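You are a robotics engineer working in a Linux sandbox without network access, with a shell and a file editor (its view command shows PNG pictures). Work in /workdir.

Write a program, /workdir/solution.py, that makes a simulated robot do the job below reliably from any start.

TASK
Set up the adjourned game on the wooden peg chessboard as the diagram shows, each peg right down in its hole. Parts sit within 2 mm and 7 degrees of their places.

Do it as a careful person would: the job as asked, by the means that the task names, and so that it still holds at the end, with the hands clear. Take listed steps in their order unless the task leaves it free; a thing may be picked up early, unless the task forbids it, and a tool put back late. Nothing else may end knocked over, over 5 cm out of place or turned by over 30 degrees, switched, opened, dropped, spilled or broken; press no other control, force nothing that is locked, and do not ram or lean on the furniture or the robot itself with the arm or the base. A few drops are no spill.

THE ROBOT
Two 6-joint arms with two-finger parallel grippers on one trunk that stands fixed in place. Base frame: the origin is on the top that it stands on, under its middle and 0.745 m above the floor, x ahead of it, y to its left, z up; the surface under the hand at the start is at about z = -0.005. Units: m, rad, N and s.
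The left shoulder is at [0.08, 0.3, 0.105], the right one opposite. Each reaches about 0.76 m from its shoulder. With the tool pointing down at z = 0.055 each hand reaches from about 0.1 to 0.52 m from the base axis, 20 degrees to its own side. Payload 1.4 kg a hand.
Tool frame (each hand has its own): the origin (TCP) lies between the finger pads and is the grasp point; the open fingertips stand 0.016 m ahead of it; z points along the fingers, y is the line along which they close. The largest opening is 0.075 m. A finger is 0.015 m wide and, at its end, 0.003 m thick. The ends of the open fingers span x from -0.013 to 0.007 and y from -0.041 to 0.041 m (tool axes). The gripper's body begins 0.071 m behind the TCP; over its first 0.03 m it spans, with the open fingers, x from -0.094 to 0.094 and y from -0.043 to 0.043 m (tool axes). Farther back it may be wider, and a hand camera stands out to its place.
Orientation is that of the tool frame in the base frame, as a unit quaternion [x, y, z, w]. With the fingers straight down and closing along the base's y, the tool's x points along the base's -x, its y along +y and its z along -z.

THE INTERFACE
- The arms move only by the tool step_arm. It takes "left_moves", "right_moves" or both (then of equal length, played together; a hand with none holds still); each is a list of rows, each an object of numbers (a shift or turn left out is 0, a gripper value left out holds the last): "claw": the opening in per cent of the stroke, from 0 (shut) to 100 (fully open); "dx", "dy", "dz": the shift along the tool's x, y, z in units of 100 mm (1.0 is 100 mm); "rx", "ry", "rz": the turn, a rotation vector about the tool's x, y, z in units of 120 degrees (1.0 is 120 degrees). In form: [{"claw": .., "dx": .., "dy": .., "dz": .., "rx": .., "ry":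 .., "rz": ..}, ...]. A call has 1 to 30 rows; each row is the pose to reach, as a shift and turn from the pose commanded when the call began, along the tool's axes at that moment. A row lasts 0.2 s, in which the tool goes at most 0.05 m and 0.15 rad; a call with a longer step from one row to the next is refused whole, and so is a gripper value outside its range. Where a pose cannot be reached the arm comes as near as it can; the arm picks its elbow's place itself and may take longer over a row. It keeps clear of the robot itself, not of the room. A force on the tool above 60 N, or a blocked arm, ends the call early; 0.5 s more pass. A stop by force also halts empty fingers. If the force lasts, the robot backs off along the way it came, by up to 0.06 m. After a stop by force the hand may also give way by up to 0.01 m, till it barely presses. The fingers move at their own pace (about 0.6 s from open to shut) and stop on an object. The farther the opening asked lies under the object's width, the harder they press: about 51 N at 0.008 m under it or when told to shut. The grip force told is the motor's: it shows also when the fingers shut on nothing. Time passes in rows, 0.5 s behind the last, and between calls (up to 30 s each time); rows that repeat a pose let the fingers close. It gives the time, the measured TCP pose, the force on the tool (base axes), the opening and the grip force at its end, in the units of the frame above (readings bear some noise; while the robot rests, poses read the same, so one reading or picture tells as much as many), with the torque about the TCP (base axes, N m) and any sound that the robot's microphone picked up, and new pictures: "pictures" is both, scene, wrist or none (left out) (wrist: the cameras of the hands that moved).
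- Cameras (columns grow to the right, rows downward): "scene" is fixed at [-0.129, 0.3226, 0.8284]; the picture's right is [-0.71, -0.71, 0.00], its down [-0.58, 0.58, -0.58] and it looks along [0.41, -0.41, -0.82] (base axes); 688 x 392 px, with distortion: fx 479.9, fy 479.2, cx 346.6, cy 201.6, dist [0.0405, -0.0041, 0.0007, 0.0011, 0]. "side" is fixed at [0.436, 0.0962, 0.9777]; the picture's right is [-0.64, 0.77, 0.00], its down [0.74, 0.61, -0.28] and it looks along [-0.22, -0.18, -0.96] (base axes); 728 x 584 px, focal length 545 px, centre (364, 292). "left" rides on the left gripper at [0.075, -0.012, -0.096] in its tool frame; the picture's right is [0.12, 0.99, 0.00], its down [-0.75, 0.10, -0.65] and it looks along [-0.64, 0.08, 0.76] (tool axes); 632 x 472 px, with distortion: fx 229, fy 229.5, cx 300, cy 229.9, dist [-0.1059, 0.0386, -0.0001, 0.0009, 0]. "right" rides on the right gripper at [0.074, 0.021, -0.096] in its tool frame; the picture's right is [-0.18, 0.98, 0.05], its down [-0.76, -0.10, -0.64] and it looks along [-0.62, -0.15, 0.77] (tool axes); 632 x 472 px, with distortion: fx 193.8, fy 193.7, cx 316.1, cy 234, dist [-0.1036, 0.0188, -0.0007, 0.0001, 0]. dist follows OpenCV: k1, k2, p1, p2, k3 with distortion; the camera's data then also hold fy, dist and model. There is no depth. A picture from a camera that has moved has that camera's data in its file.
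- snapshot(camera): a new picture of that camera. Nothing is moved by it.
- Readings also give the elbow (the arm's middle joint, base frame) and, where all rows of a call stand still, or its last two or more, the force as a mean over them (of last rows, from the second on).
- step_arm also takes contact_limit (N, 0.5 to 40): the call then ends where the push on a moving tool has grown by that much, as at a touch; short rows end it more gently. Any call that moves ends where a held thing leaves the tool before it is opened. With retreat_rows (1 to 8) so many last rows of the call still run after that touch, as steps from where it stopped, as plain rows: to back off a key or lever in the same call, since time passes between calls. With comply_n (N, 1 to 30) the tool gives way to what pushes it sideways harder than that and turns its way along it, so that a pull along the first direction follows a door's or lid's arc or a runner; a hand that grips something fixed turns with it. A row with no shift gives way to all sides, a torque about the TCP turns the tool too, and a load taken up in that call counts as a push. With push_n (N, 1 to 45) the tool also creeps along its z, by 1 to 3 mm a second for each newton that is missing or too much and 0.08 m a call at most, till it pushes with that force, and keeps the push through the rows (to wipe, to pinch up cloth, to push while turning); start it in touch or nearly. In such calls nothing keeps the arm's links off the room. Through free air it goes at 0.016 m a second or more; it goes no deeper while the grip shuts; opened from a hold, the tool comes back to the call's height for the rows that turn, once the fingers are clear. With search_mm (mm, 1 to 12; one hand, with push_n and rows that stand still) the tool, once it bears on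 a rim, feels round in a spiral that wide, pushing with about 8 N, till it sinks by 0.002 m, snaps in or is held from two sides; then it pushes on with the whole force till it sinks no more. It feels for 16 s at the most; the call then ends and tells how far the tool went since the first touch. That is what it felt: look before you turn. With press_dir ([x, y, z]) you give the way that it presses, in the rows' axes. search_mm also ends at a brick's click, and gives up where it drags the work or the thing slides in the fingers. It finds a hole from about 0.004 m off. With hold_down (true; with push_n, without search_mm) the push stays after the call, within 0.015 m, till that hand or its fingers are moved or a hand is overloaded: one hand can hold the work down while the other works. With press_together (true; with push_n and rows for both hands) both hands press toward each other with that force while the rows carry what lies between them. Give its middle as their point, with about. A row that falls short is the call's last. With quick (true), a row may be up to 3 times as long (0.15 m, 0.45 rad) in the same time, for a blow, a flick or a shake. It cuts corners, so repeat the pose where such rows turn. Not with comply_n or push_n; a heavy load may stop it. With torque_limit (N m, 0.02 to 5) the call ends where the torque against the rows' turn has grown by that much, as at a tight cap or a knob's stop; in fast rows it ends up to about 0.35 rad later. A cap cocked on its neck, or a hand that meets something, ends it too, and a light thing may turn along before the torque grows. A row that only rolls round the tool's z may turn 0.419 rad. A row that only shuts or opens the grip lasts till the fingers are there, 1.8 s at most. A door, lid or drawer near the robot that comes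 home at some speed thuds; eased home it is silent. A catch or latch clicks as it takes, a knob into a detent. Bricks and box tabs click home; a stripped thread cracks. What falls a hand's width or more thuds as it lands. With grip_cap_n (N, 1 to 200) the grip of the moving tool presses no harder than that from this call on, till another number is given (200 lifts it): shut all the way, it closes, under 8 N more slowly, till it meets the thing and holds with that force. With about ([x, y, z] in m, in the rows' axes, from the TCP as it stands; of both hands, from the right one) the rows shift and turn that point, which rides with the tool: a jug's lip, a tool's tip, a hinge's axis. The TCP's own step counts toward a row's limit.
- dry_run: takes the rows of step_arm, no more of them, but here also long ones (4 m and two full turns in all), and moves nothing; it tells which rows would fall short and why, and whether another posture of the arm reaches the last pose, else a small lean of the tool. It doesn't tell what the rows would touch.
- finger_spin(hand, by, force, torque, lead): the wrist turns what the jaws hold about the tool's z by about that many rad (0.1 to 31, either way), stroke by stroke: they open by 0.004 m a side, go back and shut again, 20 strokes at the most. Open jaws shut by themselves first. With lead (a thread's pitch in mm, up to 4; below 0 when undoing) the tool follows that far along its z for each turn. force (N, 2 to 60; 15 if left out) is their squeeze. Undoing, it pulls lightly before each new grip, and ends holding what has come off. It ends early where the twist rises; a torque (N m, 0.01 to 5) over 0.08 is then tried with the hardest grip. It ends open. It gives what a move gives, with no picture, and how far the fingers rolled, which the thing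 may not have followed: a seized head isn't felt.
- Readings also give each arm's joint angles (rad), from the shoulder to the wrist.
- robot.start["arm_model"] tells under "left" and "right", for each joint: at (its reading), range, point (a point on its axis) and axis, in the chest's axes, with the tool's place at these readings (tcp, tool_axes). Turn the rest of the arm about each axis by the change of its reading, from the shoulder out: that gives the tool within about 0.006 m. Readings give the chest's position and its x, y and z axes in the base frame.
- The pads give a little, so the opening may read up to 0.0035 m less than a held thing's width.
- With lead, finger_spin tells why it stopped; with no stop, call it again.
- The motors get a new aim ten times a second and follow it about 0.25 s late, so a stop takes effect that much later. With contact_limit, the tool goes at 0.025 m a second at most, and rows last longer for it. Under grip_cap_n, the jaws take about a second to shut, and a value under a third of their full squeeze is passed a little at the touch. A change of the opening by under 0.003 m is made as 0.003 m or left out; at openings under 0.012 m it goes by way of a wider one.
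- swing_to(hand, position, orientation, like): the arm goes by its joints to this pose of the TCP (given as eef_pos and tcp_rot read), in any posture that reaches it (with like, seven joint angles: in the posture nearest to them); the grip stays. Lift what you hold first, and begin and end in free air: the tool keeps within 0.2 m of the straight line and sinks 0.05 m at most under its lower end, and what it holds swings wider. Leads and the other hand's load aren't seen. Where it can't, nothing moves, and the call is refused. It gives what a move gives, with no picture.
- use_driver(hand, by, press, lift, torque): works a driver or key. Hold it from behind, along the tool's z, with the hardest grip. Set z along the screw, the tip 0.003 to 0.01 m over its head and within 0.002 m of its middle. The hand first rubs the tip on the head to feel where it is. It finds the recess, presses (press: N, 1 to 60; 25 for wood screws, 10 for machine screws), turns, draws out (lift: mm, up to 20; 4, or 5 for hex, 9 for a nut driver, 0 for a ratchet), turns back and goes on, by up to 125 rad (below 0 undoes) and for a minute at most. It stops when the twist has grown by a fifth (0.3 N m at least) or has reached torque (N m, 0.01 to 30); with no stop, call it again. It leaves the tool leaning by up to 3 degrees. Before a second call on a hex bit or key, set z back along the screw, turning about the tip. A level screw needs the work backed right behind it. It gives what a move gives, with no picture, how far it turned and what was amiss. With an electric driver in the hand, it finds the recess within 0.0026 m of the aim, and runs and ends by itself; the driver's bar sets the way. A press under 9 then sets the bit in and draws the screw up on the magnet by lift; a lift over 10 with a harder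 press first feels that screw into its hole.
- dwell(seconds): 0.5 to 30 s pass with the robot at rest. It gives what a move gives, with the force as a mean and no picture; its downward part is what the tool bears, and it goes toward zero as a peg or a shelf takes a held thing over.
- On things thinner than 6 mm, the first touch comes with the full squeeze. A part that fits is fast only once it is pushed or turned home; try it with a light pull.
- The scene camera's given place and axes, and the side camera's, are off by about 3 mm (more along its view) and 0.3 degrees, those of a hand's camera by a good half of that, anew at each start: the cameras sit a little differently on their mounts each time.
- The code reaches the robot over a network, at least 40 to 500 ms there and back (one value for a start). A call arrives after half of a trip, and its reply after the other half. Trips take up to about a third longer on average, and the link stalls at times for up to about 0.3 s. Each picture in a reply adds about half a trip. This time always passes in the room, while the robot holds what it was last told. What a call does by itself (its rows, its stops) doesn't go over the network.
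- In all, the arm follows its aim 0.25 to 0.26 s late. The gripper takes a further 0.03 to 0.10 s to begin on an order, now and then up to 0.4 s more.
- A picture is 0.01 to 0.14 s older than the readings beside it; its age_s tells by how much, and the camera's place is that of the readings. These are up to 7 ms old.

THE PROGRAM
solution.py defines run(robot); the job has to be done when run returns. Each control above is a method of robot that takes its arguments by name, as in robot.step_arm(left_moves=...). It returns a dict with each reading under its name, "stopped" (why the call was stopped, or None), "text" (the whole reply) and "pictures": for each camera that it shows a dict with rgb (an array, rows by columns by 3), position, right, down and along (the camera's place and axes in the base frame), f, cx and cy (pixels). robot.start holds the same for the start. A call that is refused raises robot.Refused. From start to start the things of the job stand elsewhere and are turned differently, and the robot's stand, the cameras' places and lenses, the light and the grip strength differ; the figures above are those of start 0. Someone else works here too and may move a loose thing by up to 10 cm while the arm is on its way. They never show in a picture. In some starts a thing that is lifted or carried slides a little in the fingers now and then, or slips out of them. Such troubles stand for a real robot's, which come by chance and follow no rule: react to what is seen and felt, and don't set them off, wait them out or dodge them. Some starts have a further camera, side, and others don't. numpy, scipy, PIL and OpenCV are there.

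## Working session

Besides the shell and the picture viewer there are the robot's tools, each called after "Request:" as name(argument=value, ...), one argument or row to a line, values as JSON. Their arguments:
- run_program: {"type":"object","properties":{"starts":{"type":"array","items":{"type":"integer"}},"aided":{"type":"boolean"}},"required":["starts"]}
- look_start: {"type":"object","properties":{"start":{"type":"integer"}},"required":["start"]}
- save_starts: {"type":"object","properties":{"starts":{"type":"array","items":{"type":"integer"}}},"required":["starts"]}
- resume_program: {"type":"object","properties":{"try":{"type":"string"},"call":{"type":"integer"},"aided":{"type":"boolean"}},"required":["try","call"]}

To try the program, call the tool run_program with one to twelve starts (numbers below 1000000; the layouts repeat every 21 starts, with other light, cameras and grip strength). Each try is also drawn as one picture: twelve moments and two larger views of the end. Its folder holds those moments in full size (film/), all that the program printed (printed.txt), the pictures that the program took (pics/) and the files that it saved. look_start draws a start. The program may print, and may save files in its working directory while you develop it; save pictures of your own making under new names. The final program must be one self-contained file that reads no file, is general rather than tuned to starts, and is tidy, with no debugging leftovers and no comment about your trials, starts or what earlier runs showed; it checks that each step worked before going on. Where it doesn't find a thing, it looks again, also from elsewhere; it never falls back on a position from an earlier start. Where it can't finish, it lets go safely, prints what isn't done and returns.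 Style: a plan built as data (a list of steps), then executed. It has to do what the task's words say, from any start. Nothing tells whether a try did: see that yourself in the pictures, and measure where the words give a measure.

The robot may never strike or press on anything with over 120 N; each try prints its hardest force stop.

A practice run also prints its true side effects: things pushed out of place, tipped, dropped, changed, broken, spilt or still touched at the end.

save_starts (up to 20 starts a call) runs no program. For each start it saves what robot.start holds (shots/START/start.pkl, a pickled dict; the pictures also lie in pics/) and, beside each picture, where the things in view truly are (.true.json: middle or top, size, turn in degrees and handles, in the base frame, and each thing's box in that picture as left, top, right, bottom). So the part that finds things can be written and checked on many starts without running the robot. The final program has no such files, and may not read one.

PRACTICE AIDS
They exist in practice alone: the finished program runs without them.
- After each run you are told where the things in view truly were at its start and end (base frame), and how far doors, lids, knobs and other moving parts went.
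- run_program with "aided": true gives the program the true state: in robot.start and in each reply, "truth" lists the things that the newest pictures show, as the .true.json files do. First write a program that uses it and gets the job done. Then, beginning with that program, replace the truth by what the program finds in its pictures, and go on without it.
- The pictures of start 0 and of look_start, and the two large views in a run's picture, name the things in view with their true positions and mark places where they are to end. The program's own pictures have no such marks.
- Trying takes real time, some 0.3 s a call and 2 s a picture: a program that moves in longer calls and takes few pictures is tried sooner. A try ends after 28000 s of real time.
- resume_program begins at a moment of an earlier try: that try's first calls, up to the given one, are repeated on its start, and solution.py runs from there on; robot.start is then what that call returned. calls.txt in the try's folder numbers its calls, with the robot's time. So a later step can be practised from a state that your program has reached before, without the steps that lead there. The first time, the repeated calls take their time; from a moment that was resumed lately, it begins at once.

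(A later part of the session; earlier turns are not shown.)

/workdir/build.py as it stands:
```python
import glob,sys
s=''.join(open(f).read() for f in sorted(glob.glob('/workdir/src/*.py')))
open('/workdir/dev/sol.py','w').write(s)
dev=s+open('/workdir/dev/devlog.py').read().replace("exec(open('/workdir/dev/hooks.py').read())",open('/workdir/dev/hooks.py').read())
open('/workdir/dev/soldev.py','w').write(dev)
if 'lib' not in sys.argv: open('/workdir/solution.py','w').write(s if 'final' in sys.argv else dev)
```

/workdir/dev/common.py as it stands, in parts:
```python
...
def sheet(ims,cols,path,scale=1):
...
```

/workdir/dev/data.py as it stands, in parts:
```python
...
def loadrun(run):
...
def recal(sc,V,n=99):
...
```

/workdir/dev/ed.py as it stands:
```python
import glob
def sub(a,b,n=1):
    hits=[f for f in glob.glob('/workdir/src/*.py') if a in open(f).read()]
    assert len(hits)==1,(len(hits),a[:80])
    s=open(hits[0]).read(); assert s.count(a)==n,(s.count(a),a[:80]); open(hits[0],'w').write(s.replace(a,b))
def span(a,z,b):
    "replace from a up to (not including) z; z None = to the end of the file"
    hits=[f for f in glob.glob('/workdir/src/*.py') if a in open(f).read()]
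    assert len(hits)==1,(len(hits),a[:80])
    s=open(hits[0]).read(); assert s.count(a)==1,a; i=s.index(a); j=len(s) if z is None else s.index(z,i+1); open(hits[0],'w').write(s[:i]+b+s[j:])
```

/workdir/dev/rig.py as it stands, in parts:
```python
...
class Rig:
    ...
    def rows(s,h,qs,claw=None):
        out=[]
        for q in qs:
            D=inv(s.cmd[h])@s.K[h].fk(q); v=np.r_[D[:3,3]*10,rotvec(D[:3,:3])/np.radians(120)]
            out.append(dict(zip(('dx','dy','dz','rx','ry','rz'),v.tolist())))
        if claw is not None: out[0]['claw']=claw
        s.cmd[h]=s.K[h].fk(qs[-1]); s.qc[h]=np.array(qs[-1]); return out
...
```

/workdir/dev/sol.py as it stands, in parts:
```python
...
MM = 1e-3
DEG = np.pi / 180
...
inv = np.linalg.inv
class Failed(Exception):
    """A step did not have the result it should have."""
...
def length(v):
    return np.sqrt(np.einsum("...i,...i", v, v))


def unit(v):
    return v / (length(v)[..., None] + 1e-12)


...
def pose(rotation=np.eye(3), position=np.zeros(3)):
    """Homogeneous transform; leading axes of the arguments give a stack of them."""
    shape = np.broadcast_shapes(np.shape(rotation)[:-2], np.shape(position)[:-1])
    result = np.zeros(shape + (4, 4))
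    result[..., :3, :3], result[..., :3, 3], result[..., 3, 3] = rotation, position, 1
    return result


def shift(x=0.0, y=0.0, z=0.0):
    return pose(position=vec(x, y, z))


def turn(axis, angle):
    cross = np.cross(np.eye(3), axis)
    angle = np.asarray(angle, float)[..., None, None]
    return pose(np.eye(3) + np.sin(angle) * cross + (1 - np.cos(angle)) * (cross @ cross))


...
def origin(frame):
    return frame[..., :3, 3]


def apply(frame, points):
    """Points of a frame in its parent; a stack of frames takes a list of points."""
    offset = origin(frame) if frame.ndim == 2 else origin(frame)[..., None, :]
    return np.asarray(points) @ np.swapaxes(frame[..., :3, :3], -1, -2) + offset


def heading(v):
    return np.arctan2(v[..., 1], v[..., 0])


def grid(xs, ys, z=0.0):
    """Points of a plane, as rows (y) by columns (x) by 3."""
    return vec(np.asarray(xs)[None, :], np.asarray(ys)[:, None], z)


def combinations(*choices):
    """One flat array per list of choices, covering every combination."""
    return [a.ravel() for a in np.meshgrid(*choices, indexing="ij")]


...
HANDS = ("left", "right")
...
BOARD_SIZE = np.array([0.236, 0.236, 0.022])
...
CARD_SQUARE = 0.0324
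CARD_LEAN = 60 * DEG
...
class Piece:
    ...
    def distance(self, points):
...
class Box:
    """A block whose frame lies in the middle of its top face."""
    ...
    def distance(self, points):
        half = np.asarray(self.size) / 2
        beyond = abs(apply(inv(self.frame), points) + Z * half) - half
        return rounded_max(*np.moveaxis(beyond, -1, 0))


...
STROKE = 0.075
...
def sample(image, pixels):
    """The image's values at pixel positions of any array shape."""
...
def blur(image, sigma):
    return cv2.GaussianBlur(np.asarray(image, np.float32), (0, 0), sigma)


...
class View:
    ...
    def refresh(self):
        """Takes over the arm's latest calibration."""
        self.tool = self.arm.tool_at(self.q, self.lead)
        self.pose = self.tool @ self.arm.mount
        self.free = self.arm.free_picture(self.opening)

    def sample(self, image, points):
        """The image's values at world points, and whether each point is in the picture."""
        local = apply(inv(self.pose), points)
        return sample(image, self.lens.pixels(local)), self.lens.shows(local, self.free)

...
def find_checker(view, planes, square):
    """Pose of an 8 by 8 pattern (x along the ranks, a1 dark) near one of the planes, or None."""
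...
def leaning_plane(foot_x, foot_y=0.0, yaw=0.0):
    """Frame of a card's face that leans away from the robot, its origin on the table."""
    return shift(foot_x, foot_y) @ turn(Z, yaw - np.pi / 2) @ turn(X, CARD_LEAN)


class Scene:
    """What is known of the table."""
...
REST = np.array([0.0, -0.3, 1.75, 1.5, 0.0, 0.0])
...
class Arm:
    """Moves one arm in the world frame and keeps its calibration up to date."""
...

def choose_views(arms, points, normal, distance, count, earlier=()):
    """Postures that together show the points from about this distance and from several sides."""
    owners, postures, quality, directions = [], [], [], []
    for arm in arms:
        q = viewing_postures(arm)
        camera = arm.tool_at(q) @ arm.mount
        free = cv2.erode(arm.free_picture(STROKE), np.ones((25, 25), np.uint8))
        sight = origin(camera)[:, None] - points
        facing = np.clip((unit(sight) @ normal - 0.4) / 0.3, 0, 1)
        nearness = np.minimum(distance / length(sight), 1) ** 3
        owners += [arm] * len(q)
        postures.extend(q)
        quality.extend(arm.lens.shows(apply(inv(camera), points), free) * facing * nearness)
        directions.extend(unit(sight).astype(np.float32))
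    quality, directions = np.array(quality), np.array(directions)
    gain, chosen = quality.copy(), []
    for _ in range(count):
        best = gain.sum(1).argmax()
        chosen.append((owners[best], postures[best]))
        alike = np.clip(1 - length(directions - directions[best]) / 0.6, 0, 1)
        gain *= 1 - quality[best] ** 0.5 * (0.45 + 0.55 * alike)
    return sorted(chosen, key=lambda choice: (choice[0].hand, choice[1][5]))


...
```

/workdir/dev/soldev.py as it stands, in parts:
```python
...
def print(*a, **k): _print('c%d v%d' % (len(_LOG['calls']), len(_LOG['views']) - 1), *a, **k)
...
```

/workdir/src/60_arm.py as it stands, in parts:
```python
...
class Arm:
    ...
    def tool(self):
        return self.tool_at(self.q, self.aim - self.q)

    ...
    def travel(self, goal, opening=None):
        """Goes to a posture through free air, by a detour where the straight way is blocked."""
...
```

View /workdir/v/a.png

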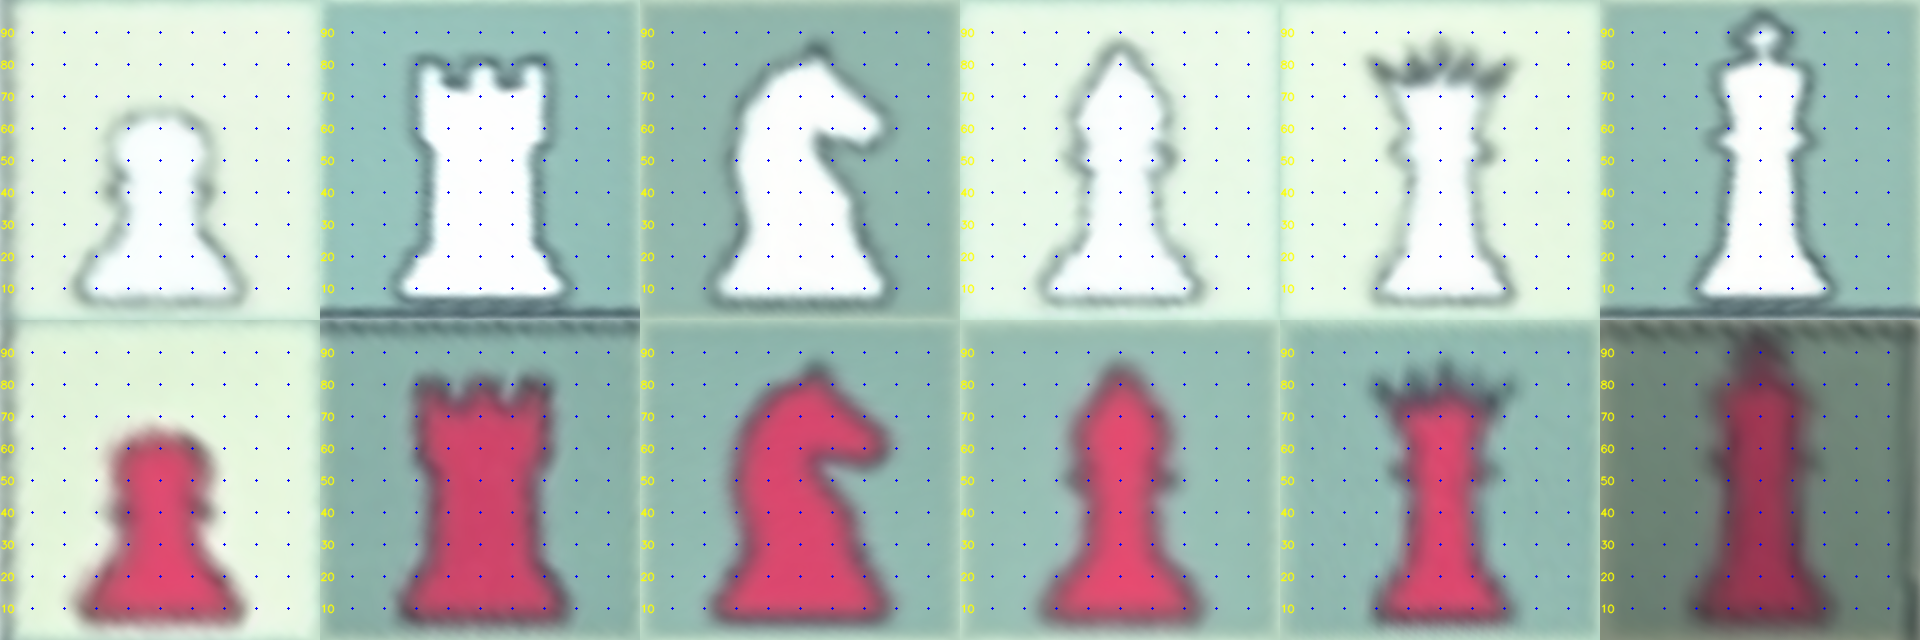

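```bash
cd /workdir; cat > src/35_reading.py <<'E'


# ---------------------------------------------------------------- the diagram and the labels

def mirrored(half):
    return half + [(-x, y) for x, y in reversed(half)]


# The diagram's symbols, in per cent of a square from the middle of its lower edge.
SYMBOLS = {
    "pawn": mirrored([(25, 6), (26, 11), (12, 28), (11, 35), (15, 40), (12, 45), (15, 53),
                      (13, 61), (6, 66)]),
    "rook": mirrored([(25, 6), (26, 12), (17, 23), (15, 52), (20, 57), (21, 82), (11, 82),
                      (11, 74), (5, 74), (5, 82)]),
    "knight": [(-26, 6), (-26, 12), (-18, 24), (-21, 48), (-18, 67), (-9, 78), (2, 82), (5, 86),
               (9, 79), (26, 63), (24, 55), (5, 57), (16, 37), (18, 24), (27, 12), (26, 6)],
    "bishop": mirrored([(24, 6), (25, 11), (12, 25), (10, 45), (16, 51), (11, 54), (15, 63),
                        (10, 75), (4, 85), (0, 88)]),
    "queen": mirrored([(21, 6), (22, 11), (12, 22), (9, 47), (15, 53), (10, 58), (14, 71),
                       (22, 81), (10, 77), (9, 83), (3, 77), (0, 85)]),
    "king": mirrored([(21, 6), (21, 11), (12, 23), (9, 51), (15, 56), (11, 61), (14, 79), (4, 82),
                      (4, 85), (8, 89), (0, 96)])}


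def flat_picture(sightings, points):
    """Blend of (view, plane) pairs at points of the plane, sharp views first; and its coverage."""
    total, weights = 0.0, 1e-9
    for view, plane in sightings:
        colours, seen = view.sample(view.rgb, apply(plane, points))
        sight = origin(inv(plane) @ view.pose) - points
        detail = view.lens.focal[0] * MM / length(sight) * unit(sight)[..., 2]
        weight = detail ** 4 * np.clip(2 * blur(seen, 8) - 1, 0, 1) ** 2 * seen
        total, weights = total + colours * weight[..., None], weights + weight
    return (total / weights[..., None]).astype(np.float32), weights > 1e-3


def read_diagram(sightings):
    """The position as {(file, rank): (colour, kind)}, or None if a square is unclear."""
    size = 32
    span = (np.arange(8 * size) + 0.5) / size - 4
    picture, covered = flat_picture(sightings, grid(span, span) * CARD_SQUARE)
    inner = np.s_[2:-2, 4:-4]
    y, x = (a[inner].ravel() / size - 0.5 for a in np.mgrid[:size, :size])
    paper = np.column_stack([x ** 0, x, y, x * x, (2 * y) ** 16, (2 * y) ** 17])
    models = []
    for kind, outline in SYMBOLS.items():
        corners = [np.int32(outline) + np.int32([50, 0])]
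        layers = [cv2.fillPoly(np.zeros((101, 101)), corners, 1),
                  cv2.polylines(np.zeros((101, 101)), corners, True, 1, 2)]
        layers = [cv2.resize(layer, (size, size), interpolation=cv2.INTER_AREA) for layer in layers]
        models += [(kind, np.column_stack([blur(layer, sigma)[inner].ravel() for layer in layers]
                                          + [paper])) for sigma in (0.6, 1.0, 1.5)]

    def explain(basis, colours):
        weights = np.linalg.lstsq(basis, colours, rcond=None)[0]
        return np.mean((basis @ weights - colours) ** 2), weights

    position = {}
    for file, rank in itertools.product(range(8), repeat=2):
        cell = np.s_[rank * size:(rank + 1) * size, file * size:(file + 1) * size]
        if not covered[cell][inner].all():
            return None
        colours = picture[cell][inner].reshape(-1, 3)
        colours = colours / np.median(colours, 0)
        blank = explain(paper, colours)[0]
        misfit, kind = min((explain(basis, colours)[0], kind) for kind, basis in models)
        if blank > 0.015 ** 2 and misfit < 0.3 * blank:
            red, green, _ = colours[(abs(x) < 0.08) & (abs(y + 0.2) < 0.15)].mean(0)
            position[file, rank] = ("red" if red > 1.35 * green else "cream", kind)
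        elif blank > 0.025 ** 2 and misfit < 0.55 * blank:
            return None
    return position


def label_match(sightings):
    """How much better the board's rim labels read as it is taken to lie than turned half round."""
    span = np.arange(-120, 121) * MM
    picture, covered = flat_picture(sightings, grid(span, span))
    grey = np.where(covered, picture.mean(-1), 0)
    total = 0.0
    for signs, size in (("ABCDEFGH", (12, 9)), ("12345678", (8, 11))):
        shapes = []
        for sign in signs:
            drawn = cv2.putText(np.zeros((90, 90), np.uint8), sign, (10, 75),
                                cv2.FONT_HERSHEY_SIMPLEX, 2.5, 255, 9)
            left, top, width, height = cv2.boundingRect(drawn)
            shapes.append(blur(cv2.resize(drawn[top:top + height, left:left + width], size,
                                          interpolation=cv2.INTER_AREA), 0.7)[::-1].ravel())
        for (image, weight), rim in itertools.product(((grey, 1), (grey[::-1, ::-1].copy(), -1)),
                                                      (9, 231)):
            places = [(29 + 26 * k, rim) if signs.isalpha() else (rim, 29 + 26 * k) for k in range(8)]
            cells = [cv2.getRectSubPix(image, size, place).ravel() for place in places]
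            a, b = (unit(rows - rows.mean(1, keepdims=True)) for rows in map(np.array, (cells, shapes)))
            total += weight * unit((a - a.mean(0)).ravel()) @ unit((b - b.mean(0)).ravel()) / 4
    return total
E
python build.py lib; cd dev; cat > a.py <<'E'
from data import *
import sys
ims=[]
for run in sys.argv[1:]:
    sc,V=loadrun(run); V=recal(sc,V)
    x,yaw=combinations(np.arange(.42,.63,.02),np.arange(-20,21,5)*DEG)
    C=[(v,find_checker(v,leaning_plane(x,sc.board[1,3],yaw),CARD_SQUARE)) for v in V[:16]]; C=[(v,c) for v,c in C if c is not None and c[2,2]<.9]
    for sel in (C,[c for c in C if c[0].tag=='card'],[c for c in C if c[0].tag!='card']):
        d=read_diagram(sel); print(d and ' '.join(sorted(c[0]+k[:2]+'abcdefgh'[f]+str(r+1) for (f,r),(c,k) in d.items())))
    print(label_match([(v,v.pose@v.board_in_camera) for v in V[:12] if v.board_in_camera is not None]))
    P=grid(np.arange(-.05,.65,.0015),sc.board[1,3]+np.arange(.55,-.55,-.0015),.005)
    A=[]
    for v in V:
        a,s=v.sample(v.rgb,P); s&=unit(origin(v.pose)-P)[...,2]>.55; A.append(np.where(s[...,None],a,np.nan).astype('f4'))
    ims.append(np.nan_to_num(np.nanmedian(A,0)).astype('u1'))
sheet(ims,4,'/workdir/v/a.png')
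E
python a.py 014_start{1,5,6,8} 2>&1 | grep -v -i -e warn -e nanmed
```

```text
cbib3 ckig1 ckne5 cpaa4 cpaf2 cpah3 cqud3 croe1 rbic5 rkih8 rknf6 rpaa6 rpag7 rpah5 rquc7 rrof8
None
None
-0.51387006
cbib3 ckig1 ckne5 cpaa4 cpaf2 cpah3 cqud3 croe1 rbic5 rkih8 rknf6 rpaa6 rpag7 rpah5 rquc7 rrof8
cbib3 ckig1 ckne5 cpaa4 cpaf2 cpah3 cqud3 croe1 rbic5 rkih8 rknf6 rpaa6 rpag7 rpah5 rquc7 rrof8
None
-0.5698976
cbib3 ckig1 ckne5 cpaa4 cpaf2 cpah3 cqud3 croe1 rbic5 rkih8 rknf6 rpaa6 rpag7 rpah5 rquc7 rrof8
cbib3 ckig1 ckne5 cpaa4 cpaf2 cpah3 cqud3 croe1 rbic5 rkih8 rknf6 rpaa6 rpag7 rpah5 rquc7 rrof8
cbib3 ckig1 ckne5 cpaa4 cpaf2 cpah3 cqud3 croe1 rbic5 rkih8 rknf6 rpaa6 rpag7 rpah5 rquc7 rrof8
-0.5590481
cbib3 ckig1 ckne5 cpaa4 cpaf2 cpah3 cqud3 croe1 rbic5 rkih8 rknf6 rpaa6 rpag7 rpah5 rquc7 rrof8
cbib3 ckig1 ckne5 cpaa4 cpaf2 cpah3 cqud3 croe1 rbic5 rkih8 rknf6 rpaa6 rpag7 rpah5 rquc7 rrof8
None
0.5347117
```

View /workdir/v/a.png

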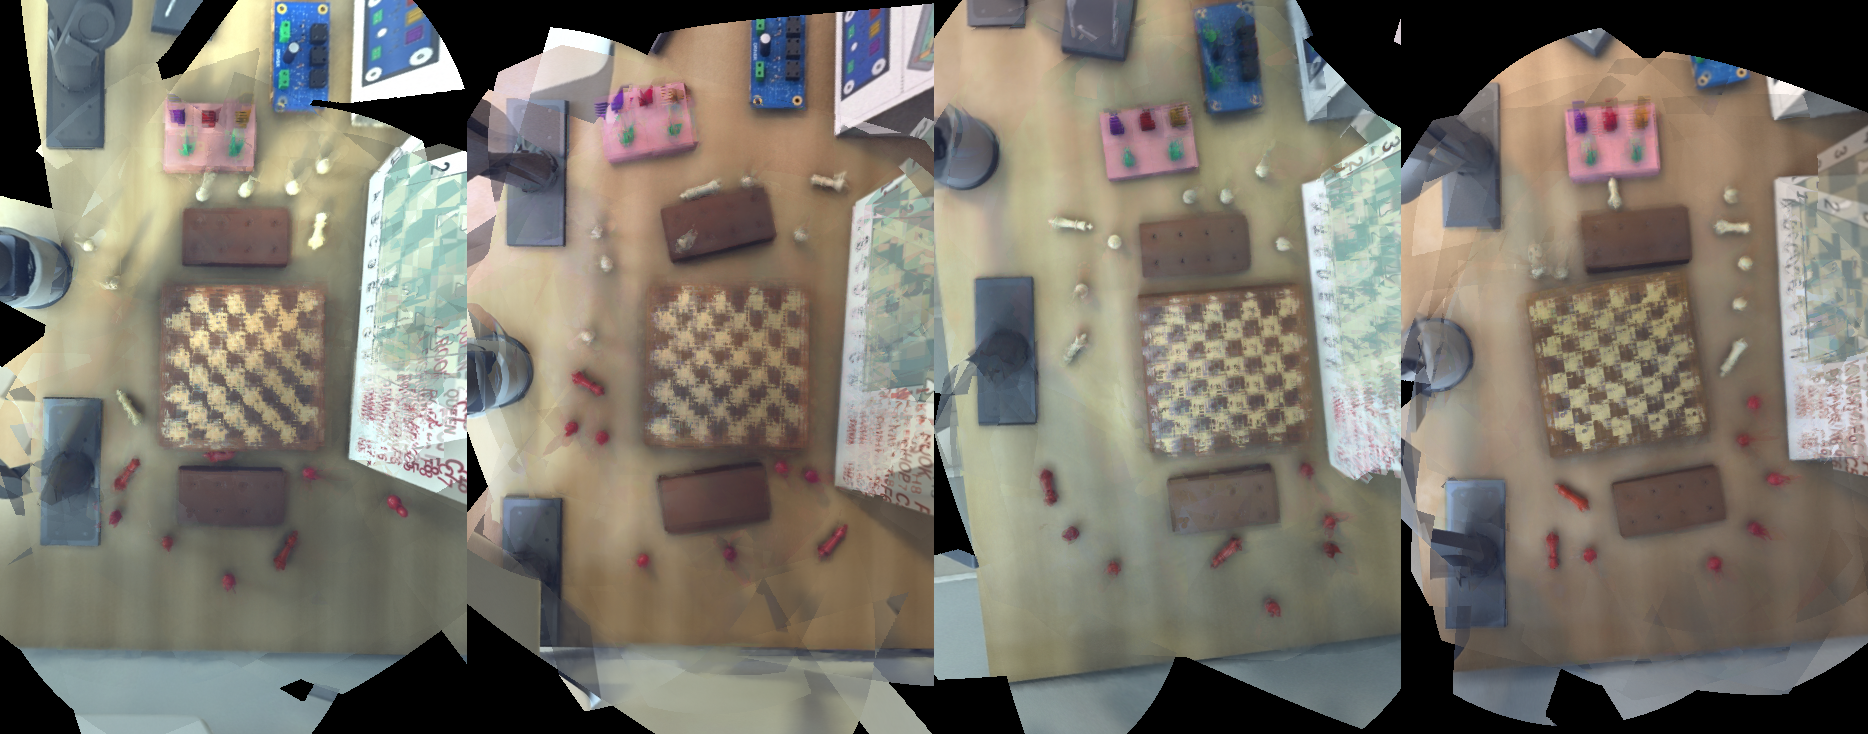

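```bash
cd /workdir
cd dev; python - <<'E'
from ed import *
sub("def choose_views(arms, points, normal, distance, count, earlier=()):","def choose_views(arms, points, normal, distance, count, enough=0.0):")
sub('''from about this distance and from several sides."""
''','''from about this distance and from several sides.

    Fewer than count are chosen once a further view would add less than enough per point.
    """
    points = np.reshape(points, (-1, 3))
''')
sub("        nearness = np.minimum(distance / length(sight), 1) ** 3\n","        nearness = np.minimum(distance * np.sqrt(arm.lens.focal[0] / 230) / length(sight), 1) ** 3\n")
sub("        chosen.append((owners[best]","        if gain[best].mean() <= enough:\n            break\n        chosen.append((owners[best]")
E
cat > ../src/90_job.py <<'E'


# ---------------------------------------------------------------- the job

class Job:
    def __init__(self, robot):
        self.scene = Scene()
        self.arms = self.scene.arms = [Arm(robot, hand, self.scene) for hand in HANDS]
        self.views = []
        self.position = {}

    def park(self, but=None):
        for arm in sorted(self.arms, key=lambda arm: abs(arm.tool[1, 3])):
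            if arm is not but and abs(arm.aim - REST).max() > 0.01:
                arm.travel(REST)

    def look(self, arm):
        self.views.append(arm.look())
        return self.views[-1]

    def survey(self, points, distance, count, normal=Z, arms=None, enough=0.0):
        """Takes pictures of the points from several sides."""
        views = []
        for arm, q in choose_views(arms or self.arms, points, normal, distance, count, enough):
            try:
                self.park(but=arm)
                arm.travel(q, STROKE)
                views.append(self.look(arm))
            except Failed as reason:
                print(f"Leaving out a viewpoint: {reason}")
        return views

    def find_board(self):
        """Finds the board, calibrates both arms on it and reads which side is White's."""
        scene = self.scene
        for count in (2, 4, 8):
            if scene.board is None:
                self.survey(grid(np.arange(0.2, 0.46, 0.04), np.arange(-0.45, 0.4, 0.04)), 0.3, count)
        if scene.board is None:
            raise Failed("the board was not found")
        span = np.linspace(-0.11, 0.11, 7)
        for arm, _ in itertools.product(self.arms, range(3)):
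            if len(arm.sightings) < 5:
                self.survey(apply(scene.board, grid(span, span)), 0.2, 7 - len(arm.sightings),
                            arms=[arm])
        match = label_match([(view, view.pose @ view.board_in_camera) for view in self.views
                             if view.board_in_camera is not None])
        if abs(match) < 0.1:
            raise Failed("the board's labels could not be read")
        scene.anchored = True
        half_turn = turn(Z, np.pi * (match < 0))
        scene.board = scene.board @ half_turn
        for view in self.views:
            view.refresh()
            if view.board_in_camera is not None:
                view.board_in_camera = view.board_in_camera @ half_turn

    def read_card(self):
        """Finds the card behind the board and reads the position from its diagram."""
        scene, sightings, views = self.scene, [], list(self.views)
        foot, yaw = combinations(np.arange(0.42, 0.65, 0.02), np.arange(-20, 21, 5) * DEG)
        planes = leaning_plane(foot, scene.board[1, 3], yaw)
        for attempt in range(5):
            found = [(view, find_checker(view, planes, CARD_SQUARE)) for view in views]
            sightings += [(view, card) for view, card in found
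                          if card is not None and abs(card[2, 1] - np.sin(CARD_LEAN)) < 0.08]
            if sightings:
                places = np.array([origin(card) for _, card in sightings])
                apart = length(places[:, None] - places)
                central = apart.sum(1).argmin()
                scene.card = sightings[central][1]
                agreeing = list(itertools.compress(sightings, apart[central] < 0.02))
                self.position = read_diagram(agreeing) if attempt else None
                if self.position:
                    return
                card, span = scene.card, np.linspace(-4, 4, 7) * CARD_SQUARE
            else:
                card = leaning_plane(0.5, scene.board[1, 3]) @ shift(y=0.16)
                span = np.linspace(-0.3, 0.3, 9)
            views = self.survey(apply(card, grid(span, span)), 0.22, 3 + attempt, card[:3, 2])
        raise Failed("the diagram could not be read")

    def work_area(self, step):
        """Points of the table on which pieces may be."""
        points = grid(np.arange(0.04, 0.58, step), self.scene.board[1, 3] + np.arange(-0.41, 0.39, step))
        return points[apply(inv(self.scene.card), points) @ [0, 0, 1] > -0.07]

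    def find_pieces(self):
        points = self.work_area(0.03)
        self.survey(points[Box(self.scene.board, BOARD_SIZE).distance(points) > 0], 0.25, 18, enough=0.02)
        for view in self.views:
            view.refresh()


def run(robot):
    job = Job(robot)
    job.park()
    for step in (job.find_board, job.read_card, job.find_pieces):
        n = len(job.views)
        step()
        for v in job.views[n:]: v.tag = dict(find_board='board', read_card='card', find_pieces='table')[step.__name__]
        print(''.join(v.arm.hand[0].upper() if v.board_in_camera is not None else v.arm.hand[0] for v in job.views[n:]))
    print(' '.join(sorted(c[0]+k[:2]+'abcdefgh'[f]+str(r+1) for (f,r),(c,k) in job.position.items()))=='cbib3 ckig1 ckne5 cpaa4 cpaf2 cpah3 cqud3 croe1 rbic5 rkih8 rknf6 rpaa6 rpag7 rpah5 rquc7 rrof8', round(heading(job.scene.board[:3, 0]) / DEG))
E
python - <<'E'
from ed import *
sub('''        for count in (2, 4, 8):
''','''        for count in (2, 4, 8):
''')
sub("points[Box(self.scene.board, BOARD_SIZE).distance(points) > 0]","points[Box(self.scene.board, BOARD_SIZE).distance(points) > 1e-6]")
E
python ../build.py
```

```text
(no output)
```

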